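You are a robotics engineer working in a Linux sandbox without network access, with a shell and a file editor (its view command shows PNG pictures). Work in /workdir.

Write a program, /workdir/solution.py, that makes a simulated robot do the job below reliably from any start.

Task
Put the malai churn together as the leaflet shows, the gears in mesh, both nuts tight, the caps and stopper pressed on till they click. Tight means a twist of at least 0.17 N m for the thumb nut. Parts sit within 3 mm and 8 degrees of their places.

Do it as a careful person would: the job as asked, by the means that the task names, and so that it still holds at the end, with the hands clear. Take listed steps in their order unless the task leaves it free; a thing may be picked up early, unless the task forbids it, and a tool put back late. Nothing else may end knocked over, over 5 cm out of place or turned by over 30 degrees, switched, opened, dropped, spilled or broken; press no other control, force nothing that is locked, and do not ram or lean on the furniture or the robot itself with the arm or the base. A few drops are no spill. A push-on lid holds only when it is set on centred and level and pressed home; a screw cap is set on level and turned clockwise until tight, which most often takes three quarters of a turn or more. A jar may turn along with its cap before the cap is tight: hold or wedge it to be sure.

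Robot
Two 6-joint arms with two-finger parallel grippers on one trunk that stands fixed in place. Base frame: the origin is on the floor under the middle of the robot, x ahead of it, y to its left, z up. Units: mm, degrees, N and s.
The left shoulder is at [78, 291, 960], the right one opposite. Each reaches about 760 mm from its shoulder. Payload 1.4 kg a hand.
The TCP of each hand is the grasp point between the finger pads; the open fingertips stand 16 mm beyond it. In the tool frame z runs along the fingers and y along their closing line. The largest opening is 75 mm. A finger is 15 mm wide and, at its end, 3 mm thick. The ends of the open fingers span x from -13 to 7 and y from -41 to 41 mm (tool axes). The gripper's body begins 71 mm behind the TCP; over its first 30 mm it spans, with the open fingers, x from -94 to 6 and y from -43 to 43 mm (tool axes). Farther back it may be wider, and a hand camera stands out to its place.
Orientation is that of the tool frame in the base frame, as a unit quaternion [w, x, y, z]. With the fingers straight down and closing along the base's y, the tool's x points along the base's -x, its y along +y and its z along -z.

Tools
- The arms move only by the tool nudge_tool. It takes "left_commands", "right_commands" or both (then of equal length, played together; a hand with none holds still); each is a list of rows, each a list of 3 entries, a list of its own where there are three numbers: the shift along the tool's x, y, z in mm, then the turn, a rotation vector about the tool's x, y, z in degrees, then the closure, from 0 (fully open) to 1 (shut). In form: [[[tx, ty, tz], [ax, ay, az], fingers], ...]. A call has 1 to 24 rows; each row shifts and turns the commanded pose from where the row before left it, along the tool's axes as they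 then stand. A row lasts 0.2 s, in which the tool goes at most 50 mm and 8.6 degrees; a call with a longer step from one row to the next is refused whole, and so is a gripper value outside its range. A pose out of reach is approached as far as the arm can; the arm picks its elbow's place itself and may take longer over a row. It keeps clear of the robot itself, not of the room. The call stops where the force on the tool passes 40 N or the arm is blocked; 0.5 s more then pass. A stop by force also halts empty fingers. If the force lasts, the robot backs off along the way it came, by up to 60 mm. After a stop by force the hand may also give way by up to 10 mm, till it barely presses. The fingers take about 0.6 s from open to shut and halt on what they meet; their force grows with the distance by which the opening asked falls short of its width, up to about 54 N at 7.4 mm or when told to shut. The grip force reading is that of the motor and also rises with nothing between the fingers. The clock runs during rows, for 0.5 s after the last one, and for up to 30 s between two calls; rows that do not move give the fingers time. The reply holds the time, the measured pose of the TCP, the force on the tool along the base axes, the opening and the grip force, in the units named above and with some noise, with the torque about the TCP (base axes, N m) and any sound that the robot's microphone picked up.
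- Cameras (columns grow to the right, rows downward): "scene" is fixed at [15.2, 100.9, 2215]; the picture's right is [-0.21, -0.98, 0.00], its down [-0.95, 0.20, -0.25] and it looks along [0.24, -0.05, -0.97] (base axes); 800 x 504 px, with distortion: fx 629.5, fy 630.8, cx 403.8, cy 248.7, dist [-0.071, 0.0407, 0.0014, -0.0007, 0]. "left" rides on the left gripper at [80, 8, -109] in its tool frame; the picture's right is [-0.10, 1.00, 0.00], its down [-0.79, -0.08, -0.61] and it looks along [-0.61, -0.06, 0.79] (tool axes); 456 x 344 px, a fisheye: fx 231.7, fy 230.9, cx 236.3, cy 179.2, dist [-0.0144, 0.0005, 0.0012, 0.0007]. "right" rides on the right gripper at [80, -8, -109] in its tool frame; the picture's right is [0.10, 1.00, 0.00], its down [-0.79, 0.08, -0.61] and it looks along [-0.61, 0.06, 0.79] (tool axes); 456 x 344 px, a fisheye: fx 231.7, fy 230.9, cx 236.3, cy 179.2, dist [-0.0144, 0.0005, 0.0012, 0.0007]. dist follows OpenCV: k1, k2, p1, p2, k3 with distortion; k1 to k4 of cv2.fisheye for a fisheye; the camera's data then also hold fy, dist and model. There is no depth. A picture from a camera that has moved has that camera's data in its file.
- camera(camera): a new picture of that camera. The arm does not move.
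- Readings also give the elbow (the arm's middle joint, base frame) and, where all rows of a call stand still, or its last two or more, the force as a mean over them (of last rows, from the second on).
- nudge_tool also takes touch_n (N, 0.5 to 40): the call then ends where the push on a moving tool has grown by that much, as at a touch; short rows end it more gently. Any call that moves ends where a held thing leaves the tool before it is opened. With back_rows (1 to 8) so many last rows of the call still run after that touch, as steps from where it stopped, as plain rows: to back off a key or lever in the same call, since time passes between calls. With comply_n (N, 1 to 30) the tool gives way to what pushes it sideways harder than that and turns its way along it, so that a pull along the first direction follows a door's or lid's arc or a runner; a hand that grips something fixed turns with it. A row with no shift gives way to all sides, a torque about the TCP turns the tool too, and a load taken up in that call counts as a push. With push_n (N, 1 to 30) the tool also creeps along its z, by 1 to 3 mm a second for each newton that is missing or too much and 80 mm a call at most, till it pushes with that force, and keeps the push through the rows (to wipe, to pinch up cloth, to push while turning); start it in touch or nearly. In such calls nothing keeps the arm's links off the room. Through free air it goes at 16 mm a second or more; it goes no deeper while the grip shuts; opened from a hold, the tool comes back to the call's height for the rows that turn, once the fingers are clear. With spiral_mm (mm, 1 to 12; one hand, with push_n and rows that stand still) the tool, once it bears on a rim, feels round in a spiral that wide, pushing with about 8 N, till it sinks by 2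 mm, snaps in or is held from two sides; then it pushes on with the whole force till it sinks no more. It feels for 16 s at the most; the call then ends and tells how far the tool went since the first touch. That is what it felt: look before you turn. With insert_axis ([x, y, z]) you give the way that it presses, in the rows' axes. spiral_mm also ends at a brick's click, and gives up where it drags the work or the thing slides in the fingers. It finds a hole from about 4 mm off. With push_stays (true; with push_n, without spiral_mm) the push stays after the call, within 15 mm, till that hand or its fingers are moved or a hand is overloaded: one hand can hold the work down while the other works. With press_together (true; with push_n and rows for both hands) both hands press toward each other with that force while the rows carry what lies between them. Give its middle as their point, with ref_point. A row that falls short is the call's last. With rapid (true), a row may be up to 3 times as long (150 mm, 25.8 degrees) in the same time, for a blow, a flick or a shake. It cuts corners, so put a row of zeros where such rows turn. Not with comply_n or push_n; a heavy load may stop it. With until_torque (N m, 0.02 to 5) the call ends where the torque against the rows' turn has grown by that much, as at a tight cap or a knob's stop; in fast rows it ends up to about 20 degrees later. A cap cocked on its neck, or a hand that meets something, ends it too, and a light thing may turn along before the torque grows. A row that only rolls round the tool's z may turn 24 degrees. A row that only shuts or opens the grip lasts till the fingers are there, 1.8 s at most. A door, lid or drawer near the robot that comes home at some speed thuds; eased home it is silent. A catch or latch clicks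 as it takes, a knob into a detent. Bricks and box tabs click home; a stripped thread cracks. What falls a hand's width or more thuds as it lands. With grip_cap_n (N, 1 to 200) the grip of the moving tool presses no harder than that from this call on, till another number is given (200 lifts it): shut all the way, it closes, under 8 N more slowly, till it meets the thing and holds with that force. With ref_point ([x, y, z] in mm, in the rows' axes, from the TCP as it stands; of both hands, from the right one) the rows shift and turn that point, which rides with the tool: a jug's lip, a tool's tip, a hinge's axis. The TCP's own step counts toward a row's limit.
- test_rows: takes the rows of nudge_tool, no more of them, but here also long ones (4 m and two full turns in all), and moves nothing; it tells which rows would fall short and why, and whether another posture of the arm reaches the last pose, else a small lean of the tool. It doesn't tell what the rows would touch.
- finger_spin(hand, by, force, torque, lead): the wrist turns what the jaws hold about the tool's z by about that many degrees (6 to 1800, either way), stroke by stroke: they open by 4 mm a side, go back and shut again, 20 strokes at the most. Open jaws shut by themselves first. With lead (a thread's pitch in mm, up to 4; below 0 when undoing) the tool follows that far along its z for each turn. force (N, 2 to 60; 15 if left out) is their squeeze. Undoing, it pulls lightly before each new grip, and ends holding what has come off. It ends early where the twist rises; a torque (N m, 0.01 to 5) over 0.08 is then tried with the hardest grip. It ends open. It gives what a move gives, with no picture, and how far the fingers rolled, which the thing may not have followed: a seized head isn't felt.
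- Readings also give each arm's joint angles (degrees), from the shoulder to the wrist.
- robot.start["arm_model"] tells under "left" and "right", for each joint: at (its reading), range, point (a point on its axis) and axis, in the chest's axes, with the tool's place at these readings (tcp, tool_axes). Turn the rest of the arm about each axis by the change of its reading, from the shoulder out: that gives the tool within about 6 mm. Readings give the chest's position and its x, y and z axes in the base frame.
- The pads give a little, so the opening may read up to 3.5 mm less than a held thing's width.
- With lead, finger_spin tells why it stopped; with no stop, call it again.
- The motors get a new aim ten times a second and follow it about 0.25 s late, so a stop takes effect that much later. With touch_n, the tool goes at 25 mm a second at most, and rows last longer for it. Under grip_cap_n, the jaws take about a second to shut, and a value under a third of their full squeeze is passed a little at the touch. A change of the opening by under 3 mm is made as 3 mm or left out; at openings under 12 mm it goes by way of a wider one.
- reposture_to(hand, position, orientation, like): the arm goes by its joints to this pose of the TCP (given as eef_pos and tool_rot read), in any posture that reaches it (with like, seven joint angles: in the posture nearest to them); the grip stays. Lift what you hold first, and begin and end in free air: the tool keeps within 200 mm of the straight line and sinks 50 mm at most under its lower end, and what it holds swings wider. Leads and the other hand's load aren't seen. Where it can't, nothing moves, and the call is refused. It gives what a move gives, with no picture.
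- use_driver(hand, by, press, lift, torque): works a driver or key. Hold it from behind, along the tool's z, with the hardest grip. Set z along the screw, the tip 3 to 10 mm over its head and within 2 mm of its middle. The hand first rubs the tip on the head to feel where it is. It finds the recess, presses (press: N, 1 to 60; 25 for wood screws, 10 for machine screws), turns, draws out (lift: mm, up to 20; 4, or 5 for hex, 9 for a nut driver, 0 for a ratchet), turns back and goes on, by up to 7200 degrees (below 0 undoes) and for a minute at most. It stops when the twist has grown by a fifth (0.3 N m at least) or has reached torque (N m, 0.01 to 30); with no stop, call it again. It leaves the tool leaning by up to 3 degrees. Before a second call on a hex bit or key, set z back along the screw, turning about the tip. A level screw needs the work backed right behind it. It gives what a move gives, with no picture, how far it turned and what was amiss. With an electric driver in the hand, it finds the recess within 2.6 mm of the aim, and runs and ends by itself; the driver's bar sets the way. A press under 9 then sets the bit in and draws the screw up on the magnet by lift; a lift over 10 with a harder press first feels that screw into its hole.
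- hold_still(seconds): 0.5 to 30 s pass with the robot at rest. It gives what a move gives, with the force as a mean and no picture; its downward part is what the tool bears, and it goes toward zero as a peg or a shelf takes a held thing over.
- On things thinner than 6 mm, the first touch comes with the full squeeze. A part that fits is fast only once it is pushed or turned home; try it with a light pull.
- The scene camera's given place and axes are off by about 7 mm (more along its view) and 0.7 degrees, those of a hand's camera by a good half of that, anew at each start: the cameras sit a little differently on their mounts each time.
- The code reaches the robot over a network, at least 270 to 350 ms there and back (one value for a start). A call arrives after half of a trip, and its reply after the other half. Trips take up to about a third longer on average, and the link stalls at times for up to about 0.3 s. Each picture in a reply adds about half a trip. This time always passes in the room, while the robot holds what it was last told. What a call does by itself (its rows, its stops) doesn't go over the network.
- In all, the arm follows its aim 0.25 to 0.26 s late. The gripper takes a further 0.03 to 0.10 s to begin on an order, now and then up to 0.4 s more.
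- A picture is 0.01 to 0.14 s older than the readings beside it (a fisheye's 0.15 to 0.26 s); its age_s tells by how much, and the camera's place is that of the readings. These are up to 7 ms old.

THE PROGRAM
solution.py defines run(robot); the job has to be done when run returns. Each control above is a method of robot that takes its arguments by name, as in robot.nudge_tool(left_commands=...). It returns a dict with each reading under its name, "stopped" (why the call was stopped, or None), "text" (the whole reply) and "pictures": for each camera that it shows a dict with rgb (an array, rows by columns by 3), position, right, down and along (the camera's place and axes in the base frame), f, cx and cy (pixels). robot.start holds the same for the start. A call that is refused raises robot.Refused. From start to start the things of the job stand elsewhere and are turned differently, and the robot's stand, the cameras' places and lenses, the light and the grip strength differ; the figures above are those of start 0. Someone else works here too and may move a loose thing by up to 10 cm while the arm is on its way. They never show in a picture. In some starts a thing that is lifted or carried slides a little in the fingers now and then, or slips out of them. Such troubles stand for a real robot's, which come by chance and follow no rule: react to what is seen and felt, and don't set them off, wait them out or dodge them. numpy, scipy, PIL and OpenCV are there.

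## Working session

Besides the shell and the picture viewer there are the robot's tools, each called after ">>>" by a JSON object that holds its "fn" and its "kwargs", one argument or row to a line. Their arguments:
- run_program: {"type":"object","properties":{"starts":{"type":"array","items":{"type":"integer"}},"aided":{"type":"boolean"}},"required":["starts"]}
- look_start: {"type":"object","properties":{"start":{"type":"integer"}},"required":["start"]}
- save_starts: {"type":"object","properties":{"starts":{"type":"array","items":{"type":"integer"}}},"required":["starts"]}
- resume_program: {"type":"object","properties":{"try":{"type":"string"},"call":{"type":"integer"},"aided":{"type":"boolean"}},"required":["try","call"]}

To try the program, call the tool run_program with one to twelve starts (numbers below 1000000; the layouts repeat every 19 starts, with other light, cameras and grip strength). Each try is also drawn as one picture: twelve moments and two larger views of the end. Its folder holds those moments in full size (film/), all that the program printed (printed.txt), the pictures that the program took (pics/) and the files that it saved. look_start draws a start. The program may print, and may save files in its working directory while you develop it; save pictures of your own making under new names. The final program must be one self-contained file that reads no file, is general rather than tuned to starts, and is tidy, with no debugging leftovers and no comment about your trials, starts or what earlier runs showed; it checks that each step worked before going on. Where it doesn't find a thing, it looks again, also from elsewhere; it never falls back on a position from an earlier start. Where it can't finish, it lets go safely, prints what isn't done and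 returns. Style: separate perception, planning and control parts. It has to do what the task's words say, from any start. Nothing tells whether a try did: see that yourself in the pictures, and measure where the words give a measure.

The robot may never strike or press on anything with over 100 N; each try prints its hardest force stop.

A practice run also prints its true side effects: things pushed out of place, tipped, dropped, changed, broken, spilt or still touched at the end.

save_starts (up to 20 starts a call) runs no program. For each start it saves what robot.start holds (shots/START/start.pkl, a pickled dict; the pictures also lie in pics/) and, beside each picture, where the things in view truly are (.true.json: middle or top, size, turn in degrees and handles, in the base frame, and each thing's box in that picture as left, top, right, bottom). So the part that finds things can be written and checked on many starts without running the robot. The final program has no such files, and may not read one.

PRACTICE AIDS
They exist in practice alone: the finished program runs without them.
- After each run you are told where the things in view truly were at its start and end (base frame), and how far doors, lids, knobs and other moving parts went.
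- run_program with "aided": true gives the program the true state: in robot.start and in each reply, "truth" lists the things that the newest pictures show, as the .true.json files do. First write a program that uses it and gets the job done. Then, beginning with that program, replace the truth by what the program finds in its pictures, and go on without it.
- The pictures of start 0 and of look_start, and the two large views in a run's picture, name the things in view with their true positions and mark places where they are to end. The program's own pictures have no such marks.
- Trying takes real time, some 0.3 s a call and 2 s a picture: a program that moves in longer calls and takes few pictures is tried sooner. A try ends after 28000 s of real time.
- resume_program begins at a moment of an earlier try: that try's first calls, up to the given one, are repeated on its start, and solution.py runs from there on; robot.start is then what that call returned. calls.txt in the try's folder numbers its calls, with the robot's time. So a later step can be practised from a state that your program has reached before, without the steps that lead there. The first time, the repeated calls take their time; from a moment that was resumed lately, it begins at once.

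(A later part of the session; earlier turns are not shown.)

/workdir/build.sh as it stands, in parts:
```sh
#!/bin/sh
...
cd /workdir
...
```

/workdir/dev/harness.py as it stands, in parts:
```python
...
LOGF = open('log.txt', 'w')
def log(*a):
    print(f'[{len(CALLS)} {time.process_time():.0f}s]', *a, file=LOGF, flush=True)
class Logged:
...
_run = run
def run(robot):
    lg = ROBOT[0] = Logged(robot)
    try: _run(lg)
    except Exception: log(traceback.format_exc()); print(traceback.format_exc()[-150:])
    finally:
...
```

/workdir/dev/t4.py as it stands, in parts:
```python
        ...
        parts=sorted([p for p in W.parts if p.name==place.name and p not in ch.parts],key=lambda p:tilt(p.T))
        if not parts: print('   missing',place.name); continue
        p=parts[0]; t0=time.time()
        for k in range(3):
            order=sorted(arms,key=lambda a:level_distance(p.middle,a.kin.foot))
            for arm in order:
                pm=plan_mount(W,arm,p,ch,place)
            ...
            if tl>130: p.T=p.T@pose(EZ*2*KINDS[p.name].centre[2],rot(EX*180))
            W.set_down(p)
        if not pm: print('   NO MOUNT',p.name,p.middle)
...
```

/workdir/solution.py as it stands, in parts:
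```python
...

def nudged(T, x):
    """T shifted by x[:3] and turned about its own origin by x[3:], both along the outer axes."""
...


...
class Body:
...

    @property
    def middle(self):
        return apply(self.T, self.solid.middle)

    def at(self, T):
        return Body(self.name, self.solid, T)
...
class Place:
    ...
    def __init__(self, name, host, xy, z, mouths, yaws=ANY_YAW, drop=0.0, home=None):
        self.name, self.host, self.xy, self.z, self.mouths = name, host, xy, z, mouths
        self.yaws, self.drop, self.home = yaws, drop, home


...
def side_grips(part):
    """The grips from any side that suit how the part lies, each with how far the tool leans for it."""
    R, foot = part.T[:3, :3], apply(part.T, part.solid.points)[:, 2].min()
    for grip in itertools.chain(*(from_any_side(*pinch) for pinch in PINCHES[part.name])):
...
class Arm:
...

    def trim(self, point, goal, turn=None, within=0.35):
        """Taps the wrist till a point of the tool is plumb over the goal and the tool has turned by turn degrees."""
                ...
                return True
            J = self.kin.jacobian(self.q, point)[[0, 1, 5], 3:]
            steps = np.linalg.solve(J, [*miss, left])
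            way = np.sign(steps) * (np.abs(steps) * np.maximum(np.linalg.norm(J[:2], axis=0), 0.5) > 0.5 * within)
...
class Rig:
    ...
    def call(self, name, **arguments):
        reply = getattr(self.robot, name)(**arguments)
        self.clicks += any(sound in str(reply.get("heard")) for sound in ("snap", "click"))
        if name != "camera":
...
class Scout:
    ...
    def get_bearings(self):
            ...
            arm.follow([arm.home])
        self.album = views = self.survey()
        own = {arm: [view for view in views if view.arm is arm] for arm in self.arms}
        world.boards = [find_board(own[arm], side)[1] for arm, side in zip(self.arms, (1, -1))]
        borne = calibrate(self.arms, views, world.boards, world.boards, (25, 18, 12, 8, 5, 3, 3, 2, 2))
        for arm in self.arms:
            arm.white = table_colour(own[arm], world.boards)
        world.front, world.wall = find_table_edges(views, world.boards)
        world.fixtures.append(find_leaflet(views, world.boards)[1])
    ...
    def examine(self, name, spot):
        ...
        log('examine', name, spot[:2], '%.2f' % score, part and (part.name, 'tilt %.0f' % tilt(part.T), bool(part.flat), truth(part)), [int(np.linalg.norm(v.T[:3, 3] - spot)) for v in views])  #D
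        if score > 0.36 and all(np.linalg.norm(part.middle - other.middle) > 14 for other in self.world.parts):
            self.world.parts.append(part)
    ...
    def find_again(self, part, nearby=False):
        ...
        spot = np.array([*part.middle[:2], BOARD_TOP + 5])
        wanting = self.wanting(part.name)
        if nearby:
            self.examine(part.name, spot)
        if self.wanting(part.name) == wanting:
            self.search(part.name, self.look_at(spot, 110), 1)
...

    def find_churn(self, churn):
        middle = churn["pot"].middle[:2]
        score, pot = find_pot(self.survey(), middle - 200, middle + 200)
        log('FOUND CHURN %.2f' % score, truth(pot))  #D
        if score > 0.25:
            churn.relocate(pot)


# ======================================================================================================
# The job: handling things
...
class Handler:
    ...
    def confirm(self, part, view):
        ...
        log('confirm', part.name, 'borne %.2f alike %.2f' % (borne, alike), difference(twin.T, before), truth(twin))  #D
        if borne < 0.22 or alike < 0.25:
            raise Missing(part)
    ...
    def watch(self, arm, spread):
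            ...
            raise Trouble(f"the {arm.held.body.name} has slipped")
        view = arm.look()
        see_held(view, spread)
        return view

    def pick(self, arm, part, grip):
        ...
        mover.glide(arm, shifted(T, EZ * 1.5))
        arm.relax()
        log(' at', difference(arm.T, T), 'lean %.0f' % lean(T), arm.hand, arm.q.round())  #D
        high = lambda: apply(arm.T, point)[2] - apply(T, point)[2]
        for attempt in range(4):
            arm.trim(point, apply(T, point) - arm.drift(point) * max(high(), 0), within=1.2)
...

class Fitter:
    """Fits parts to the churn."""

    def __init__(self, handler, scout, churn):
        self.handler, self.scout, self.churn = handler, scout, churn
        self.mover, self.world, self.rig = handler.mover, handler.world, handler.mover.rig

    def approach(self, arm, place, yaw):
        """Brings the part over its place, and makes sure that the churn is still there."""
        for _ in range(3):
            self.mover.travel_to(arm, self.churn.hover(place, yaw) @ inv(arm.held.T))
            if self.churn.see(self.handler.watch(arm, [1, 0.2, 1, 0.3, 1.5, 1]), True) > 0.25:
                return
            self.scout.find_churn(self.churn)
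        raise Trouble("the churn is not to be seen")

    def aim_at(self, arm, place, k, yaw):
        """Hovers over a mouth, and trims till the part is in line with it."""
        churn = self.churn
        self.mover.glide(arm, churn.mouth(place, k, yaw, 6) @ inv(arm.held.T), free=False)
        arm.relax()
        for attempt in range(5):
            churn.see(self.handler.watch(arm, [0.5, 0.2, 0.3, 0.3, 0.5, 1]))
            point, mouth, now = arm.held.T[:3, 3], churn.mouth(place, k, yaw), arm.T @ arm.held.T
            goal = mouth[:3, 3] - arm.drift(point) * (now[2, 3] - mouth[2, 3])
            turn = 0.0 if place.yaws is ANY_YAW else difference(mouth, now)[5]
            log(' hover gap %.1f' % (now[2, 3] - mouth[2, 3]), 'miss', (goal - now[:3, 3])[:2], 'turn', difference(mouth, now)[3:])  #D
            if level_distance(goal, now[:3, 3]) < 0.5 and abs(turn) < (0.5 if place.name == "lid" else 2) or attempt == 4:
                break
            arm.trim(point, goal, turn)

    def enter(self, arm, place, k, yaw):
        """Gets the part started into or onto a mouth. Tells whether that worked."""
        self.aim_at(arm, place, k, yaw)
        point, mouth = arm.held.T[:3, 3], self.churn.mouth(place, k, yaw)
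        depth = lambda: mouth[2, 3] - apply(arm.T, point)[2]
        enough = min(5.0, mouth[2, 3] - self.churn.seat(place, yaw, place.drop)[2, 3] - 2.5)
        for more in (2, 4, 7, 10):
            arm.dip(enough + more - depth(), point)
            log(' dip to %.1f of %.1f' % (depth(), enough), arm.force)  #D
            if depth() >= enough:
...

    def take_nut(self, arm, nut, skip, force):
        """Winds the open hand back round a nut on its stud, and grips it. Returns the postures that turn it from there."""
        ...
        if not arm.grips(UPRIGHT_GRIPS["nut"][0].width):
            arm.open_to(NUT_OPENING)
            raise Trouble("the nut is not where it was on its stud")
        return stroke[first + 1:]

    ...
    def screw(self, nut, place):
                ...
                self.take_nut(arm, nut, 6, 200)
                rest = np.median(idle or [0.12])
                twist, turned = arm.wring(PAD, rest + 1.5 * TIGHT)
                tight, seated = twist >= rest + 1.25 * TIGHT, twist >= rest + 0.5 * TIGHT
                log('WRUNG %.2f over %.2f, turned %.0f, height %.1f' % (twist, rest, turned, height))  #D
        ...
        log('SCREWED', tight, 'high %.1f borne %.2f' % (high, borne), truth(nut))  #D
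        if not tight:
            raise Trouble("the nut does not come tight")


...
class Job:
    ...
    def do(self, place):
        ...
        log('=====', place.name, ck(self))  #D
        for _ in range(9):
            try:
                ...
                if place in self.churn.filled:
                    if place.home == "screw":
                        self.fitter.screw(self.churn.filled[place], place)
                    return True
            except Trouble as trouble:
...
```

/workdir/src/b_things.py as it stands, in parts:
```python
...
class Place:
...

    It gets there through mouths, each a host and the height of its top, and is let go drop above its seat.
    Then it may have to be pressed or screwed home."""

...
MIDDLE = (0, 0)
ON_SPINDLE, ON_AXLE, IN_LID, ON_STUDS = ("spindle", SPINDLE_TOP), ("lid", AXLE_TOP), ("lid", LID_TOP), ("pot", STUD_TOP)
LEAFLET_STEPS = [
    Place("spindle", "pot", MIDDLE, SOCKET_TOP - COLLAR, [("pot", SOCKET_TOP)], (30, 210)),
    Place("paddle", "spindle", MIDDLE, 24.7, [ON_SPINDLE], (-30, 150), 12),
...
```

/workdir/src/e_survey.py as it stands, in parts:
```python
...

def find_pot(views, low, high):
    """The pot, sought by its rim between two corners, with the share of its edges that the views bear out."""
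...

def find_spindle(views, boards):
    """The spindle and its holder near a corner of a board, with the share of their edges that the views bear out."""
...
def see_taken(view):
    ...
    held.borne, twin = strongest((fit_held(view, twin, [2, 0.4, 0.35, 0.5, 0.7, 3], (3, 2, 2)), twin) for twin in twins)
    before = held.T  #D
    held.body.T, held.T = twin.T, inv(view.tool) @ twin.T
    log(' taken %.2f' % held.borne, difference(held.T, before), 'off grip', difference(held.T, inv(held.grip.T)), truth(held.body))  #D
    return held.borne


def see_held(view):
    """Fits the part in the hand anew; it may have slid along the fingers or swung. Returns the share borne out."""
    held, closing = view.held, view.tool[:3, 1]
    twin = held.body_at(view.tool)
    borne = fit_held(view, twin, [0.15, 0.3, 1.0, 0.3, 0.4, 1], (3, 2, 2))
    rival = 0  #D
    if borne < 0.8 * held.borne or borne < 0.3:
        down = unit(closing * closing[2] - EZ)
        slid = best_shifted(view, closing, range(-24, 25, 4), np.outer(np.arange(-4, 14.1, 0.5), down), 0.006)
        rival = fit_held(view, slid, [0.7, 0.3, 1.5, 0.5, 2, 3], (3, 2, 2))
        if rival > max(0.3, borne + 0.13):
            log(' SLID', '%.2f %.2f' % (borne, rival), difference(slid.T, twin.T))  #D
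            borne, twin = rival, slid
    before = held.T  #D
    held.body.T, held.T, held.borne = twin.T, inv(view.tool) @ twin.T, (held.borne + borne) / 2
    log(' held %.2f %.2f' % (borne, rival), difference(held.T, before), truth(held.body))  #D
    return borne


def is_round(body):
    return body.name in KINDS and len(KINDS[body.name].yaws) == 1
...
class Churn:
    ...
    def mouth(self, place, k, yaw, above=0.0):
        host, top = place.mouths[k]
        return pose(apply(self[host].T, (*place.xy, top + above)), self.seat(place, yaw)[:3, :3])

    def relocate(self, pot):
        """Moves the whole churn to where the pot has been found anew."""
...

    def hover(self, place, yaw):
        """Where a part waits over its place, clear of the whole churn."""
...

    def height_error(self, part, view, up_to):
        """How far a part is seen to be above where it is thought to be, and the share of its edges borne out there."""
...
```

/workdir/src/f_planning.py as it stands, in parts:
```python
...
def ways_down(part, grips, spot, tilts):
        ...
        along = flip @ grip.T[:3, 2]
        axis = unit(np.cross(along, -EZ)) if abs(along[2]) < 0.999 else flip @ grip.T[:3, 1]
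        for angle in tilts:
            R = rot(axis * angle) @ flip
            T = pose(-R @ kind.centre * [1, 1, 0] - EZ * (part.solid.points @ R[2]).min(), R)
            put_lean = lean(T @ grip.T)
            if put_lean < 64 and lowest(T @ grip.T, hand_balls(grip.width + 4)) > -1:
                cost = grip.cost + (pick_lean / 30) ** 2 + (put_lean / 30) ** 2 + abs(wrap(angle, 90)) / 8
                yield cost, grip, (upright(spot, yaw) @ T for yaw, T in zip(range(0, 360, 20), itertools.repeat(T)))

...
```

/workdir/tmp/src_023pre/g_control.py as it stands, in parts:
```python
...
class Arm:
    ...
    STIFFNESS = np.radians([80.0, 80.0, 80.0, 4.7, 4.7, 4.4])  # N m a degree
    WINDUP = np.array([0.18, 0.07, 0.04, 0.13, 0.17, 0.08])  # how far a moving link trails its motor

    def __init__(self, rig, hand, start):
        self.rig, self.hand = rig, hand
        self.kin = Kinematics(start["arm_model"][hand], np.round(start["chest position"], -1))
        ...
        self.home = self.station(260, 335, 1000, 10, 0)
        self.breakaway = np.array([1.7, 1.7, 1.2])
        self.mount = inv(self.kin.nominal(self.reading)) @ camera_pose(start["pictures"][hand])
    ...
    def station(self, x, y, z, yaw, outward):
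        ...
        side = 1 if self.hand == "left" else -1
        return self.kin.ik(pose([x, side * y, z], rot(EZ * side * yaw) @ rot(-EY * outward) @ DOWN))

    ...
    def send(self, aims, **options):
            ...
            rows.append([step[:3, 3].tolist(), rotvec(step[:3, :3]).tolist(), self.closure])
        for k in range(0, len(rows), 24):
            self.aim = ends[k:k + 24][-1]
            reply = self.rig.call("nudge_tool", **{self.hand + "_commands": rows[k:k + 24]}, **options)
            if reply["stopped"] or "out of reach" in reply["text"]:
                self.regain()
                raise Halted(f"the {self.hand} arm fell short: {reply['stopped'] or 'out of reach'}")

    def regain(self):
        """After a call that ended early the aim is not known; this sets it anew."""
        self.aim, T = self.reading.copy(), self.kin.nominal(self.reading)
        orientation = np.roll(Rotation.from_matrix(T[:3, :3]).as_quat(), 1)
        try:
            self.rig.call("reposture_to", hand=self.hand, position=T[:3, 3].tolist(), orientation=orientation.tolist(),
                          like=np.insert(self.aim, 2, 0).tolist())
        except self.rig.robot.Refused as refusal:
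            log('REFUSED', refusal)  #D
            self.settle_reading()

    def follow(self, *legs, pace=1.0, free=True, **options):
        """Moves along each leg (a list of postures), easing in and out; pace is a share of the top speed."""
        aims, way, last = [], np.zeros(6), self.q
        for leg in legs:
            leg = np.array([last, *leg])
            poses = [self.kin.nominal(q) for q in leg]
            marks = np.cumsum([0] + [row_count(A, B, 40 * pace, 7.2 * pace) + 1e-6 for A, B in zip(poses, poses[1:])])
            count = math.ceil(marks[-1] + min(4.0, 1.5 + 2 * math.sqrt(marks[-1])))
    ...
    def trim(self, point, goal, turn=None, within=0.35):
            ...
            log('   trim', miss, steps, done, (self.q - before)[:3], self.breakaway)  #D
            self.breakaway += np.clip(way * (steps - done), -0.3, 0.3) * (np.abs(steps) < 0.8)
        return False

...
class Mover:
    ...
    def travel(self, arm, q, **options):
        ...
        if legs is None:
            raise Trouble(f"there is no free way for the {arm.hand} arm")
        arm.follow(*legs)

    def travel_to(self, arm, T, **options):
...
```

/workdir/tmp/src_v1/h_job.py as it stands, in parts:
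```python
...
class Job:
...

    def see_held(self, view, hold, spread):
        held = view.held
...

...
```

```bash
cd /workdir; python3 - <<'E'
exec(open('/workdir/dev/ed.py').read())
# ---------- things
sub(B,'''    It gets there through mouths, each a host and the height of its top, and is let go drop above its seat.
    Then it may have to be pressed or screwed home."""''','''    It gets there through mouths, each a host, the height of its top and how near to aim at it, and is let go drop
    above its seat. Then it may have to be pressed or screwed home."""''')
sub(B,'''ON_SPINDLE, ON_AXLE, IN_LID, ON_STUDS = ("spindle", SPINDLE_TOP), ("lid", AXLE_TOP), ("lid", LID_TOP), ("pot", STUD_TOP)
''','''IN_POT, ON_STUDS, ON_SPINDLE = ("pot", SOCKET_TOP, 0.5), ("pot", STUD_TOP, 0.6), ("spindle", SPINDLE_TOP, 0.8)
IN_LID, ON_AXLE = ("lid", LID_TOP, 0.45), ("lid", AXLE_TOP, 0.7)
''')
sub(B,'[("pot", SOCKET_TOP)], (30, 210))','[IN_POT], (30, 210))')
# ---------- survey
between(S,'def find_pot(','def find_spindle(','''def find_pot(views, low, high, lidded=False):
    """The pot or the lid on it, sought between two corners, with the share of its edges that the views bear out."""
    plan = Plan(low, high, 2.0)
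    if lidded:
        teal = plan.mosaic(views, TABLE + RIM + LID_TOP, lambda view: view.tint("teal"))
        _, xy = plan.peak(plan.contrast(*teal, circle(59), circle(75)))
        body = Body("lid", SOLIDS["lid"], upright([*xy, TABLE + RIM]))
    else:
        steep = plan.mosaic(views, TABLE + RIM, steepness)
        _, xy = plan.peak(sum(plan.contrast(*steep, circle(r), circle(70)) * r * r * sign for r, sign in ((60.5, 1), (52.5, -1))))
        body = Body("pot", SOLIDS["pot"], upright([*xy, TABLE]))
    views = nearest(views, [*xy, TABLE + RIM], 5)
    slide(body, views, [], lattice(12))
    fit(body, views, information([5, 5, 0.3, 0.2, 0.2, 0.01]), reaches=(6, 4, 3))
    _, body = strongest((support(twin, views, reach=3), twin) for twin in map(body.turned, range(0, 180, 3)))
    return fit(body, views, information([3, 3, 0.3, 0.2, 0.2, 3]), reaches=(3, 3, 2, 2)), body


''')
between(S,'def see_held(','def is_round(','''def see_held(view):
    """Fits the part in the hand anew; it may have slid along the fingers, swung or turned. Returns the share borne out."""
    held, closing = view.held, view.tool[:3, 1]
    twin = held.body_at(view.tool)
    borne = fit_held(view, twin, [0.15, 0.3, 1.0, 0.3, 0.4, 1], (3, 2, 2))
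    if borne < max(0.8 * held.borne, 0.3):
        shifts = np.outer(np.arange(-10, 14.1, 0.5), unit(closing * closing[2] - EZ))
        axes = [closing] + [twin.T[:3, 2]] * (not is_round(held.body))
        rivals = [best_shifted(view, axis, range(-24, 25, 3), shifts, 0.006) for axis in axes]
        score, rival = strongest((fit_held(view, rival, [0.7, 0.3, 1.5, 0.5, 2, 3], (3, 2, 2)), rival) for rival in rivals)
        if score - 0.004 * np.linalg.norm(difference(rival.T, twin.T)[3:]) > max(0.3, borne + 0.12):
            log(' SLID', '%.2f %.2f' % (borne, score), difference(rival.T, twin.T))  #D
            borne, twin = score, rival
    log(' held %.2f' % borne, difference(inv(view.tool) @ twin.T, held.T), truth(twin))  #D
    held.body.T, held.T, held.borne = twin.T, inv(view.tool) @ twin.T, (held.borne + borne) / 2
    return borne


''')
sub(S,'''    before = held.T  #D
    held.body.T, held.T = twin.T, inv(view.tool) @ twin.T
    log(' taken %.2f' % held.borne, difference(held.T, before), 'off grip', difference(held.T, inv(held.grip.T)), truth(held.body))  #D
''','''    log(' taken %.2f' % held.borne, difference(inv(view.tool) @ twin.T, held.T), 'off grip', difference(inv(view.tool) @ twin.T, inv(held.grip.T)), truth(twin))  #D
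    held.body.T, held.T = twin.T, inv(view.tool) @ twin.T
''')
sub(S,'''    def borne_by(self, host):''','''    def remove(self, place):
        part = self.filled.pop(place)
        self.parts.remove(part)
        del self.hosts[part]

    def borne_by(self, host):''')
sub(S,'host, top = place.mouths[k]','host, top, _ = place.mouths[k]')
between(S,'    def relocate(','    def hover(','''    def relocate(self, found):
        """Moves the whole churn to where the pot or its lid has been found anew."""
        old = self[found.name].T
        T = min((found.T, found.turned(180).T), key=lambda T: abs(difference(T, old)[5]))
        move(self.parts, T @ inv(old))
        self.views = []

    def swivel(self, before, after):
        """Turns the whole churn about its middle, as a point of it has gone."""
        middle = self["pot"].T[:3, 3]
        move(self.parts, upright(middle, heading(after - middle) - heading(before - middle)) @ pose(-middle))
        self.views = []

''')
between(S,'    def height_error(',None,'''    def check(self, part, place, views):
        """How well the views bear out a part where it is thought to be, and how well and where else on its way there."""
        others, free = [body for body in self.parts if body is not part], 3 * (len(views) > 1)
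        seated = part.at(part.T)
        slide(seated, views, others, lattice(free))
        shifts = lattice(free, np.arange(2, self.mouth(place, 0, 0, 4)[2, 3] - part.T[2, 3], 1.5))
        twins = map(part.turned, [0] if is_round(part) else range(-16, 17, 4))
        _, raised = strongest((slide(twin, views, others, shifts), twin) for twin in twins)
        scores = (fit(seated, views, information([1, 1, 0.7, 0.7, 0.7, 4]) + spin_lock(part), others, (3, 2, 2)),
                  fit(raised, views, information([1, 1, 1.5, 5, 5, 5]) + spin_lock(part), others, (3, 2, 2)))
        log('CHECK', part.name, len(views), '%.2f %.2f' % scores, difference(seated.T, part.T)[[2, 5]], difference(raised.T, part.T), truth(part))  #D
        return *scores, raised

    def fit_pot(self, view, reaches):
        pot, lid = self["pot"], self["lid"]
        level = upright((*pot.T[:2, 3], TABLE), heading(pot.T[:3, 0]))
        return self.refit(pot, [view], information([4, 4, 1, 0.3, 0.3, 4]), level, [lid] if lid else [], reaches), pot.T

    def see(self, view):
        """Fits the pot, the lid and the spindle to a new picture. Tells whether the churn is seen there."""
        pot, lid, spindle = self["pot"], self["lid"], self["spindle"]
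        top, before = lid or pot, pot.T
        borne, T = self.fit_pot(view, (4, 3, 2, 2))
        if borne < 0.45:
            move(self.parts, before @ inv(pot.T))
            _, twin = strongest((slide(twin, [view], [], lattice(14)), twin) for twin in map(top.turned, range(-20, 21, 4)))
            move(self.parts, twin.T @ inv(top.T))
            score, found = self.fit_pot(view, (4, 3, 2, 2))
            log(' pot sought %.2f %.2f' % (borne, score), difference(found, before))  #D
            borne, T = (score, found) if score > max(0.33, borne + 0.08) else (borne, T)
        move(self.parts, (T if borne > 0.25 else before) @ inv(pot.T))
        if borne <= 0.25:
            log(' POT UNSEEN %.2f' % borne)  #D
            return False
        move(self.views, pot.T @ inv(before))
        self.views = self.views[-2:] + [view]
        log(' pot %.2f' % borne, difference(pot.T, before), pot.T[:3, 3])  #D
        if lid:
            self.refit(lid, self.views, information([0.4, 0.4, 0.2, 0.1, 0.1, 0.4]))
            log(' lid %.2f' % support(lid, self.views, self.parts[2:]), difference(inv(pot.T) @ lid.T, pose()))  #D
        if spindle:
            guess = pose(apply(pot.T, EZ * (SOCKET_TOP - COLLAR)), swing(spindle.T[:3, 2], pot.T[:3, 2]) @ spindle.T[:3, :3])
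            self.refit(spindle, self.views, information([0.4, 0.4, 0.2, 1, 1, 1.5], None, COLLAR * EZ), guess, reaches=(4, 3, 2, 2))
            log(' spindle', 'yaw %.1f' % heading((inv(pot.T) @ spindle.T)[:3, 0]), 'top', apply(inv(pot.T) @ spindle.T, EZ * SPINDLE_TOP))  #D
        return True
''')
sub(S,"            log(' lid %.2f' % support(lid, self.views, self.parts[2:]), difference","            log(' lid', difference")
# ---------- planning
sub(P,'''        axis = unit(np.cross(along, -EZ)) if abs(along[2]) < 0.999 else flip @ grip.T[:3, 1]
''','''        axis = unit(np.cross(along, -EZ)) if abs(along[2]) < 0.999 else flip @ grip.T[:3, 1]
        axis = EX * math.copysign(1, axis[0]) if kind.bladed and abs(along[2]) < 0.7 else axis
        hidden = apply(inv(grip.T), kind.centre)[0] < -10
''')
sub(P,'+ abs(wrap(angle, 90)) / 8\n','+ abs(wrap(angle, 90)) / 8 + 4 * hidden\n')
# ---------- control
sub(G,'''    WINDUP = np.array([0.18, 0.07, 0.04, 0.13, 0.17, 0.08])  # how far a moving link trails its motor
''','''    WINDUP = np.array([0.18, 0.07, 0.04, 0.13, 0.17, 0.08])  # how far a moving link trails its motor
    BREAKAWAY = np.array([1.6, 1.6, 1.2])  # about how hard a tap must be to stir each joint of the wrist
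    MOST_ROWS = 150  # the aim is set anew after so many rows, whose small errors add up
''')
sub(G,'self.breakaway = np.array([1.7, 1.7, 1.2])','self.breakaway, self.rows = self.BREAKAWAY.copy(), 0')
sub(G,'''        for k in range(0, len(rows), 24):
            self.aim = ends[k:k + 24][-1]''','''        self.rows += len(rows)
        for k in range(0, len(rows), 24):
            self.aim = ends[k:k + 24][-1]''')
sub(G,'''                self.regain()
                raise Halted''','''                self.regain()
                raise Halted''')
between(G,'    def regain(self):','    def follow(','''    def regain(self):
        """Sets the aim anew where the arm is; after a call that ended early, it is not known for either arm."""
        self.aim, T = self.reading.copy(), self.kin.nominal(self.reading)
        self.rows, self.rig.other(self).rows = 0, math.inf
        orientation = np.roll(Rotation.from_matrix(T[:3, :3]).as_quat(), 1)
        try:
            self.rig.call("reposture_to", hand=self.hand, position=T[:3, 3].tolist(), orientation=orientation.tolist(),
                          like=np.insert(self.aim, 2, 0).tolist())
            log(' regained', self.reading - self.aim)  #D
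        except self.rig.robot.Refused:
            log('REFUSED')  #D
            self.settle_reading()

    def refresh(self):
        if self.rows > self.MOST_ROWS:
            self.regain()

''')
sub(G,'''            self.breakaway += np.clip(way * (steps - done), -0.3, 0.3) * (np.abs(steps) < 0.8)
''','''            lack = np.clip(way * (steps - done), -0.3, 0.25 * (np.abs(steps) < 0.8))
            self.breakaway = np.clip(self.breakaway + lack, self.BREAKAWAY - 0.5, self.BREAKAWAY + 0.8)
''')
sub(G,'''        return self.kin.ik(pose([x, side * y, z], rot(EZ * side * yaw) @ rot(-EY * outward) @ DOWN))''','''        return self.kin.ik(pose([x, side * y, z], rot(EZ * side * yaw) @ rot(-EY * outward) @ DOWN), 1.0)''')
sub(G,'''            raise Trouble(f"there is no free way for the {arm.hand} arm")
        arm.follow(*legs)''','''            raise Trouble(f"there is no free way for the {arm.hand} arm")
        arm.refresh()
        arm.follow(*legs)''')
E
grep -n "station\|\.see(" src/h_job.py
```

```text
20:            for station in self.STATIONS:
21:                arm.follow([arm.station(*station)])
32:            arm.follow([arm.station(330, 300, 960, 0, 10)])
242:            if self.churn.see(self.handler.watch(arm, [1, 0.2, 1, 0.3, 1.5, 1]), True) > 0.25:
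253:            churn.see(self.handler.watch(arm, [0.5, 0.2, 0.3, 0.3, 0.5, 1]))
326:        churn.see(view, True)
351:        self.churn.see(arm.look())
393:        if churn.see(arm.look(), True) < 0.25:
414:        churn.see(view, True)
448:            if self.churn.see(arm.look(), True) < 0.25:
```

```bash
cd /workdir; python3 - <<'E'
exec(open('/workdir/dev/ed.py').read())
sub(G,'''        self.aim, T = self.reading.copy(), self.kin.nominal(self.reading)
        self.rows, self.rig.other(self).rows = 0, math.inf
''','''        self.aim = self.reading + self.lead(self.q, np.zeros(6))
        self.rows, self.rig.other(self).rows = 0, math.inf
        T, before = self.kin.nominal(self.aim), self.reading  #D
        T = self.kin.nominal(self.aim)
''')
sub(G,"log(' regained', self.reading - self.aim)","log(' regained', self.reading - before)")
between(G,'    def trim(','            J = self.kin.jacobian(self.q, point)[[0, 1, 5], 3:]\n            steps','''    def trim(self, point, goal, within, turn=0.0, turn_within=math.inf):
        """Taps the wrist till a point of the tool is plumb over the goal and the tool has turned by turn degrees."""
        start = self.T
        for _ in range(7):
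            miss, left = (goal - apply(self.T, point))[:2], turn - difference(self.T, start)[5]
            if np.linalg.norm(miss) < within and abs(left) < turn_within:
                break
            left *= abs(left) > turn_within / 2
''')
sub(G,'''self.BREAKAWAY + 0.8)
        return False
''','''self.BREAKAWAY + 0.8)
''')
sub(J,'''            for station in self.STATIONS:
                arm.follow([arm.station(*station)])
                views.append(arm.look())
''','''            arm.refresh()
            for q in itertools.starmap(arm.station, self.STATIONS):
                if q is not None:
                    arm.follow([q])
                    views.append(arm.look())
''')
sub(J,'if score > 0.36 and','if score > 0.33 and')
sub(J,'''        wanting = self.wanting(part.name)
        if nearby:''','''        wanting = self.wanting(part.name)
        if part.name == "spindle":
            return
        if nearby:''')
sub(J,'''        views = self.survey()
        self.search(name, views)
''','''        views = self.survey()
        if name == "spindle":
            score, spindle, _ = find_spindle(views, self.world.boards)
            self.world.parts += [spindle] * (score > 0.3)
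            return
        self.search(name, views)
''')
between(J,'    def find_churn(','# =====','''    def find_churn(self, churn):
        middle = churn["pot"].middle[:2]
        score, found = find_pot(self.survey(), middle - 200, middle + 200, churn["lid"] is not None)
        log('FOUND CHURN %.2f' % score, truth(found))  #D
        if score > 0.25:
            churn.relocate(found)


''')
between(J,'        if borne < 0.22 or alike < 0.25:','class Fitter:','''        if borne < 0.12 or alike < 0.25 or borne + alike < (0.6 if part.name in KINDS else 1.22):
            raise Missing(part)
        part.T = twin.T

    def watch(self, arm):
        """Checks the part in the hand and how it sits there. Returns the picture."""
        if not arm.grips(arm.held.grip.width):
            raise Trouble(f"the {arm.held.body.name} has slipped")
        view = arm.look()
        see_held(view)
        return view

    def come_down(self, arm, point, goal, slack):
        """Brings a point of the tool, which is a little over the goal, down to within slack of it."""
        high = lambda: apply(arm.T, point)[2] - goal[2]
        arm.relax()
        arm.trim(point, goal - arm.drift(point) * max(high() - slack / 2, 0), 1.0)
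        for attempt in range(3):
            if high() <= slack or arm.dip(high() - slack / 2 + 0.4 * attempt, point) < 0.1 and attempt:
                break

    def pick(self, arm, part, grip):
        mover, T = self.mover, part.T @ grip.T
        mover.travel_to(arm, backed(T, 30))
        arm.open_to(grip.width + 12)
        self.confirm(part, arm.look())
        T, point = part.T @ grip.T, apply(inv(grip.T), grip.pinch)
        mover.glide(arm, shifted(T, EZ * 4))
        log(' at', difference(arm.T, T), 'lean %.0f' % lean(T), arm.hand, arm.q.round())  #D
        self.come_down(arm, point, apply(T, point), grip.slack)
        guess = inv(arm.T) @ part.T
        arm.shut()
        log(' closed', difference(arm.T, T), arm.width, grip.width)  #D
        if not arm.grips(grip.width):
            arm.open_to(grip.width + 12)
            self.withdraw(arm)
            raise Missing(part)
        arm.held = Held(part, grip, shifted(guess, -EY * apply(guess, grip.pinch)[1]))
        see_taken(arm.look())
        arm.burden = WEIGHTS.get(part.name, 0.0)
        mover.rise(arm, 35)

    def let_go(self, arm, gap=8.0):
        held, arm.burden = arm.held, 0.0
        arm.relax()
        held.body.T, arm.held = arm.T @ held.T, None
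        arm.open_to(held.grip.width + gap)

    def withdraw(self, arm):
        """Draws the open hand back; where one finger is under the part, it does so level at first."""
        if abs(arm.T[2, 1]) > 0.45:
            self.mover.glide(arm, shifted(arm.T, 24 * unit(arm.T[:3, 2] * [-1, -1, 0]) + EZ), 0.2, False)
        self.mover.glide(arm, backed(arm.T, 30), 0.3, False)

    def put_down(self, arm, T):
        """Puts the part in the hand down at the pose T, or as near to that as its place in the hand allows."""
        mover, held = self.mover, arm.held
        high = lambda tool: held.body_at(tool).bottom - held.body.at(T).bottom
        tool = T @ held.grip.T
        mover.travel_to(arm, backed(tool, 30), cruise=TABLE + 25 if held.body.name == "pot" else CRUISE)
        self.watch(arm)
        if Planner(self.world, arm).rate(T @ inv(held.T), 8 * EZ, 2.0) is not None:
            tool = T @ inv(held.T)
        mover.glide(arm, shifted(tool, EZ * (8 - high(tool))), free=False)
        arm.burden = 0.0
        mover.glide(arm, shifted(tool, EZ * (-1 - high(tool))), 0.3, False)
        for _ in range(3):
            above = high(arm.T)
            log(' put high %.1f' % above, difference(arm.T @ held.T, T), 'lean %.0f' % lean(arm.T), arm.force)  #D
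            if above < 1.0 or arm.dip(above + 1) < 0.3 and above < 3:
                break
        self.let_go(arm, 12 if held.body.name == "pot" else 8)
        self.withdraw(arm)

    def unload(self, arm):
        """Empties the hand after a mishap. Tells whether the part was still in it."""
        held = arm.held
        arm.shut()
        if arm.grips(held.grip.width):
            self.mover.rise(arm, 30)
            self.put_down(arm, held.origin)
            return True
        self.let_go(arm)
        self.mover.rise(arm, 40)
        return False


''')
between(J,'class Fitter:','    def take_nut(','''class Fitter:
    """Fits parts to the churn."""

    def __init__(self, handler, scout, churn):
        self.handler, self.scout, self.churn = handler, scout, churn
        self.mover, self.world, self.rig = handler.mover, handler.world, handler.mover.rig
        self.unsure = set()

    def approach(self, arm, place, yaw):
        """Brings the part over its place, and makes sure that the churn is still there."""
        for _ in range(3):
            self.mover.travel_to(arm, self.churn.hover(place, yaw) @ inv(arm.held.T))
            if self.churn.see(self.handler.watch(arm)):
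                return
            self.scout.find_churn(self.churn)
        raise Trouble("the churn is not to be seen")

    def aim_at(self, arm, place, k, yaw):
        """Hovers over a mouth, and trims till the part is in line with it."""
        churn, within = self.churn, place.mouths[k][2] * (1 if place.mouths[k] is place.mouths[-1] else 1.5)
        turn_within = math.inf if place.yaws is ANY_YAW else 0.5 if place.name == "lid" else 2.0
        self.mover.glide(arm, churn.mouth(place, k, yaw, 6) @ inv(arm.held.T), free=False)
        arm.relax()
        for attempt in range(5):
            churn.see(self.handler.watch(arm))
            point, mouth, now = arm.held.T[:3, 3], churn.mouth(place, k, yaw), arm.T @ arm.held.T
            goal, turn = mouth[:3, 3] - arm.drift(point) * (now[2, 3] - mouth[2, 3]), difference(mouth, now)[5]
            log(' hover gap %.1f' % (now[2, 3] - mouth[2, 3]), 'miss', (goal - now[:3, 3])[:2], 'turn', difference(mouth, now)[3:])  #D
            if level_distance(goal, now[:3, 3]) < within and abs(turn) < turn_within or attempt == 4:
                break
            arm.trim(point, goal, 0.7 * within, turn, 0.8 * turn_within)

    def enter(self, arm, place, k, yaw):
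        """Gets the part started into or onto a mouth. Tells whether that worked."""
        self.aim_at(arm, place, k, yaw)
        point, mouth = arm.held.T[:3, 3], self.churn.mouth(place, k, yaw)
        depth = lambda: mouth[2, 3] - apply(arm.T, point)[2]
        enough = min(5.0, mouth[2, 3] - self.churn.seat(place, yaw, place.drop)[2, 3] - 2.5)
        for more in (2, 4, 7, 10):
            arm.dip(enough + more - depth(), point)
            log(' dip to %.1f of %.1f' % (depth(), enough), arm.force)  #D
            if depth() >= enough:
                return True
        arm.look()  #D
        for radius in (1.0, 2.0):
            arm.wiggle(point, radius, radius * (1 if place.name == "lid" else 7))
            log(' wiggled to %.1f of %.1f' % (depth(), enough), arm.force)  #D
            if depth() >= enough:
                return True
        return place.home == "click" and depth() > 1.5

    def press_home(self, arm, high, clicks):
        """Presses harder and harder till a click is heard or, if none is due, till the part is down."""
        for force in (8, 14, 20, 26):
            if self.rig.clicks > clicks if clicks is not None else force > 14 and high() < 1.5:
                break
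            arm.press(force)
            log(' PRESSED %.1f' % high(), arm.force)  #D

    def insert(self, arm, place, yaw):
        """Takes the part from over its place down to its seat. Tells whether it got there."""
        seat, clicks = lambda above=0.0: self.churn.seat(place, yaw, place.drop + above), self.rig.clicks
        high = lambda: (arm.T @ arm.held.T)[2, 3] - seat()[2, 3]
        if not all(self.enter(arm, place, k, yaw) for k in range(len(place.mouths))):
            return self.rig.clicks > clicks
        for attempt in range(3):
            if high() > 2.5:
                self.mover.lower(arm, seat(-2) @ inv(arm.held.T))
            log(' DOWN', difference(arm.T @ arm.held.T, seat()), arm.force)  #D
            if high() < 3.5 or place.pressed or attempt == 2:
                break
            arm.look()  #D
            arm.wiggle(arm.held.T[:3, 3], 1.0, 2 if place.name == "lid" else 14)
        if place.pressed:
            self.press_home(arm, high, clicks if place.home == "click" else None)
        return self.rig.clicks > clicks or high() < (6 if place.home == "click" else 3.5)

    def mount(self, arm, part, grip, place, yaw):
        """Takes a part to its place, lets it go there and has a look at it."""
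        churn, clicks = self.churn, self.rig.clicks
        self.handler.pick(arm, part, grip)
        for _ in range(3):
            self.approach(arm, place, yaw)
            if self.insert(arm, place, yaw):
                break
            arm.look()  #D
            self.mover.rise(arm, churn.hover(place, yaw)[2, 3] - (arm.T @ arm.held.T)[2, 3])
        else:
            raise Trouble(f"the {part.name} does not go into its place")
        self.handler.let_go(arm)
        part.T = churn.seat(place, yaw, place.drop if place.home == "screw" else 0.0)
        churn.add(part, place)
        self.unsure.add(part)
        self.mover.rise(arm, churn.hover(place, yaw)[2, 3] - part.T[2, 3] - 5)
        view = arm.look()
        in_sight = churn.see(view)
        seated, raised, _ = churn.check(part, place, [view])
        if self.rig.clicks > clicks if place.home == "click" else in_sight and seated > max(0.28, raised - 0.1):
            self.unsure.remove(part)
        if part.name == "crank":
            churn.refit(part, [view], information([0.3, 0.3, 0.3, 0.3, 0.3, 4]), reaches=(4, 3, 2, 2))
        log('PLACED', part.name, 'UNSURE' * (part in self.unsure), truth(part))  #D

    def find_astray(self, part, place):
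        """Looks closely at a part in its place. Returns it as it lies if it is not down on its seat."""
        seated, raised, twin = self.churn.check(part, place, self.scout.look_at(part.middle, part.solid.radius + 5))
        if max(seated, raised) < 0.15 and part.middle[2] > TABLE + RIM:
            self.churn.remove(place)
            raise Missing(part)
        x = difference(twin.T, part.T)
        if place.home == "screw" and tilt(twin.T) < 6 and twin.T[2, 3] < self.churn.seat(place, 0, place.drop + 3.5)[2, 3]:
            return None
        return twin if raised > max(0.3, seated + 0.08) and (x[2] > 2.5 or np.linalg.norm(x[3:]) > 6) else None

    def reclaim(self, place):
        """Looks whether a lost part has fallen into its place. Tells whether it has."""
        yaw = self.churn.yaws(place)[0]
        part = Body(place.name, SOLIDS[place.name], self.churn.seat(place, yaw, place.drop * (place.home == "screw")))
        views = self.scout.look_at(part.middle, part.solid.radius + 5)
        seated, raised, twin = self.churn.check(part, place, views)
        score, body = strongest([(seated, part), (raised, twin)])
        found = score > 0.3 and (place.name not in KINDS or likeness(body, views, self.churn.parts) > 0.4)
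        if found:
            self.world.parts.append(part)
            self.churn.add(part, place)
            self.unsure.add(part)
        return found

    def push(self, part, place):
        """Presses on a part's top with the fingertips, astride the spindle if that runs through it. Tells whether it clicked."""
        plan = strongest((*placing, arm) for arm in self.rig.arms
                         for placing in placings(self.world, arm, part, self.churn, place))
        if plan is None:
            raise Trouble(f"neither arm can press the {part.name} home")
        _, grip, yaw, arm = plan
        clicks, tips, R = self.rig.clicks, EZ * TIP, (self.churn.seat(place, yaw) @ grip.T)[:3, :3]
        top = lambda above: apply(part.T, EZ * (part.solid.high[2] - 1 + above))
        self.mover.travel_to(arm, pose(top(45) - R @ tips, R))
        arm.open_to(13 * (place.home == "push"))
        self.churn.see(arm.look())
        self.mover.glide(arm, pose(top(12) - R @ tips, R))
        self.handler.come_down(arm, tips, top(0), 1.0)
        for force in (14, 22, 30):
            if self.rig.clicks == clicks:
                arm.press(force)
        self.mover.rise(arm, 45)
        log('PUSHED', self.rig.clicks > clicks, truth(part))  #D
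        return self.rig.clicks > clicks

    def make_sure(self, part, place):
        """Presses a doubtful part home if it is one for that, and takes it off the churn's list if it still is not."""
        astray = self.find_astray(part, place)
        if place.pressed and (tilt(astray.T) < 8 if astray else place.home == "click"):
            astray = None if self.push(part, place) else self.find_astray(part, place)
        self.unsure.remove(part)
        if astray:
            self.churn.remove(place)
            part.T, part.flat = astray.T, False
            raise Trouble(f"the {part.name} is not down in its place")

    def finish(self, place):
        part = self.churn.filled[place]
        if part in self.unsure:
            self.make_sure(part, place)
        if place.home == "screw":
            self.screw(part, place)

''')
sub(J,'''        arm.relax()
        arm.trim(PAD, point, within=0.8)
        arm.shut(force)''','''        self.handler.come_down(arm, PAD, point, 1.5)
        arm.shut(force)''')
sub(J,'''            arm.open_to(NUT_OPENING)
            raise Trouble("the nut is not where''','''            arm.open_to(NUT_OPENING)
            self.unsure.add(nut)
            raise Trouble("the nut is not where''')
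sub(J,'''        if churn.see(arm.look(), True) < 0.25:
            raise Missing(churn["pot"])''','''        if not churn.see(arm.look()):
            raise Missing(churn["pot"])''')
sub(J,'''                rest = np.median(idle or [0.12])
                twist, turned = arm.wring(PAD, rest + 1.5 * TIGHT)
''','''                rest, before = np.median(idle or [0.12]), apply(arm.T, PAD)
                twist, turned = arm.wring(PAD, rest + 1.5 * TIGHT)
                if level_distance(apply(arm.T, PAD), before) > 6:
                    churn.swivel(before, apply(arm.T, PAD))
''')
sub(J,'''            arm.relax()
            arm.open_to(NUT_OPENING)
            height -=''','''            arm.relax()
            arm.open_to(NUT_OPENING)
            arm.refresh()
            height -=''')
between(J,'''        view = arm.look()
        churn.see(view, True)
        high, borne = churn.height_error(nut''','        if not tight:','''        churn.see(arm.look())
        log('SCREWED', tight, truth(nut))  #D
''')
sub(J,'''        if not tight:
            raise Trouble("the nut does''','''        if not tight:
            self.unsure.add(nut)
            raise Trouble("the nut does''')
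sub(J,'if self.churn.see(arm.look(), True) < 0.25:','if not self.churn.see(arm.look()):')
sub(J,'''        if not parts:
            self.scout.find_anywhere(place.name)
            return
''','''        if not parts:
            if not self.fitter.reclaim(place):
                self.scout.find_anywhere(place.name)
            return
''')
sub(J,'''                    if place.home == "screw":
                        self.fitter.screw(self.churn.filled[place], place)
                    return True''','''                    self.fitter.finish(place)
                    return True''')
sub(J,'for _ in range(9):','for _ in range(12):')
between(J,'def run(robot):',None,'''    def leave(self):
        """Puts down what is still held, and takes the hands clear."""
        for arm, _ in itertools.product(self.rig.arms, range(3)):
            try:
                if arm.held:
                    self.handler.unload(arm)
                self.mover.park(arm)
            except Trouble as trouble:
                print("While leaving:", trouble)


def run(robot):
    job = Job(robot)
    done = sum(1 for _ in itertools.takewhile(job.do, LEAFLET_STEPS))
    job.leave()
    if done < len(LEAFLET_STEPS):
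        print("Not fitted:", ", ".join(place.name for place in LEAFLET_STEPS[done:]))
    else:
        print("The churn is put together.")
''')
sub(J,'''        return False


    def leave''','''        return False

    def leave''')
sub(B,'''        self.yaws, self.drop, self.home = yaws, drop, home
''','''        self.yaws, self.drop, self.home, self.pressed = yaws, drop, home, home in ("push", "click")
''')
sub(A,'''def nudged(T, x):''','''def backed(tool, by):
    return shifted(tool, -by * tool[:3, 2])


def nudged(T, x):''')
sub(A,'''    def at(self, T):''','''    @property
    def bottom(self):
        return apply(self.T, self.solid.points)[:, 2].min()

    def at(self, T):''')
sub(P,'R, foot = part.T[:3, :3], apply(part.T, part.solid.points)[:, 2].min()','R, foot = part.T[:3, :3], part.bottom')
sub(G,'''        reply = getattr(self.robot, name)(**arguments)
''','''        reply = getattr(self.robot, name)(**arguments)
''')
E
python3 - <<'E'
s=open('/workdir/dev/harness.py').read()
s=s.replace("""def log(*a):
    print(f'[{len(CALLS)} {time.process_time():.0f}s]', *a, file=LOGF, flush=True)""","""TROUBLES, T0 = [], time.time()
class Enough(BaseException): pass
def log(*a):
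    print(f'[{len(CALLS)} {time.process_time():.0f}s]', *a, *([f'wall {time.time() - T0:.0f}'] if a[0] == '=====' else []), file=LOGF, flush=True)
    if a[0] == '=====': TROUBLES.append(0)
    if a[0] in ('TROUBLE', 'RESTAGE'): TROUBLES.append(TROUBLES.pop() + (1 if a[0] == 'TROUBLE' else 0.5) if TROUBLES else 1)
    if TROUBLES and TROUBLES[-1] >= 4 or len(CALLS) > 2300: raise Enough()""")
s=s.replace("    except Exception: log(traceback","    except Enough: print('ENOUGH', len(CALLS))\n    except Exception: TROUBLES.clear(); log(traceback")
open('/workdir/dev/harness.py','w').write(s)
s=open('/workdir/dev/t4.py').read().replace("W.set_down(p)","Pp=apply(p.T,p.solid.points); p.T=shifted(p.T,EZ*(W.ground(Pp)-Pp[:,2]).max())")
open('/workdir/dev/t4.py','w').write(s)
E
./build.sh dev/none.py; python3 -m pyflakes solution.py 2>/dev/null | head; (python3 dev/t4.py 0 3 10 > tmp/a.txt 2>&1 & python3 dev/t4.py 4 11 5 > tmp/b.txt 2>&1; wait); cat tmp/a.txt tmp/b.txt
```

```text
0 pot [464.  73.] awk 188 ('left', array([360.,   0.]), 'awk 25', 'lean 10') 0.2s
   restage paddle left r 273 tilt 88 0 -> 35 score 4.3 leans 17 37 cost 4.0 0.7s
   restage paddle left r 337 tilt 89 0 -> 145 score 2.8 leans 22 37 cost 4.0 0.6s
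   restage gear right r 268 tilt 38 0 -> 0 score 12.5 leans 8 30 cost 2.0 0.6s
   total 7s
3 pot [485. 119.] awk 208 ('left', array([360.,  60.]), 'awk 74', 'lean 10') 0.2s
   restage paddle left r 467 tilt 89 0 -> 145 score 2.4 leans 19 38 cost 4.0 0.4s
   restage paddle left r 288 tilt 90 0 -> 145 score 6.4 leans 22 37 cost 4.0 0.6s
   missing stopper
   strokes [(21, 9), (17, 18)]
   restage crank right r 308 tilt 15 0 -> 0 score 18.7 leans 15 0 cost 0.0 1.4s
   restage axle cap right r 576 tilt 0 0 -> 5 score 12.9 leans 30 25 cost 1.0 1.2s
   total 8s
10 pot [378.  -4.] awk 79 ('left', array([320.,   0.]), 'awk 0', 'lean 10') 0.3s
   restage paddle left r 388 tilt 6 0 -> 0 score 19.5 leans 6 0 cost 0.0 0.8s
   restage spacer left r 235 tilt 43 0 -> 5 score 11.2 leans 13 35 cost 2.0 0.6s
   restage paddle left r 134 tilt 89 0 -> 35 score 5.4 leans 20 37 cost 4.0 0.4s
   restage spindle cap right r 447 tilt 180 0 -> 100 score 6.7 leans 40 40 cost 1.0 1.6s
   restage spindle cap right r 350 tilt 90 0 -> 20 score 8.6 leans 30 40 cost 1.0 2.0s
   total 9s
4 pot [395.  43.] awk 79 ('left', array([320.,   0.]), 'awk 0', 'lean 10') 0.3s
   restage paddle left r 240 tilt 88 0 -> 145 score 4.0 leans 23 37 cost 4.0 0.5s
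   total 6s
11 pot [477.  50.] awk 151 ('left', array([410.,   0.]), 'awk 67', 'lean 10') 0.2s
   mount spacer left 10.8 lean 26
   restage paddle left r 311 tilt 88 0 -> 35 score 5.0 leans 19 37 cost 4.0 0.8s
   restage nut right r 574 tilt 0 0 -> 5 score 13.6 leans 30 25 cost 0.0 1.7s
   restage crank right r 547 tilt 0 0 -> 0 score 17.9 leans 30 30 cost 0.0 1.8s
   restage axle cap right r 597 tilt 0 0 -> 5 score 10.0 leans 40 35 cost 1.0 1.3s
   total 10s
5 pot [429.  27.] awk 121 ('left', array([320.,   0.]), 'awk 0', 'lean 10') 0.3s
   restage bush right r 222 tilt 84 0 -> 90 score 15.7 leans 19 10 cost 1.0 1.0s
   restage bush right r 351 tilt 90 0 -> 20 score 11.3 leans 40 30 cost 0.0 1.5s
   restage nut right r 503 tilt 87 0 -> 10 score 12.8 leans 38 40 cost 1.0 0.4s
   restage gear right r 198 tilt 38 0 -> 20 score 9.5 leans 17 30 cost 1.0 0.7s
   total 8s
```

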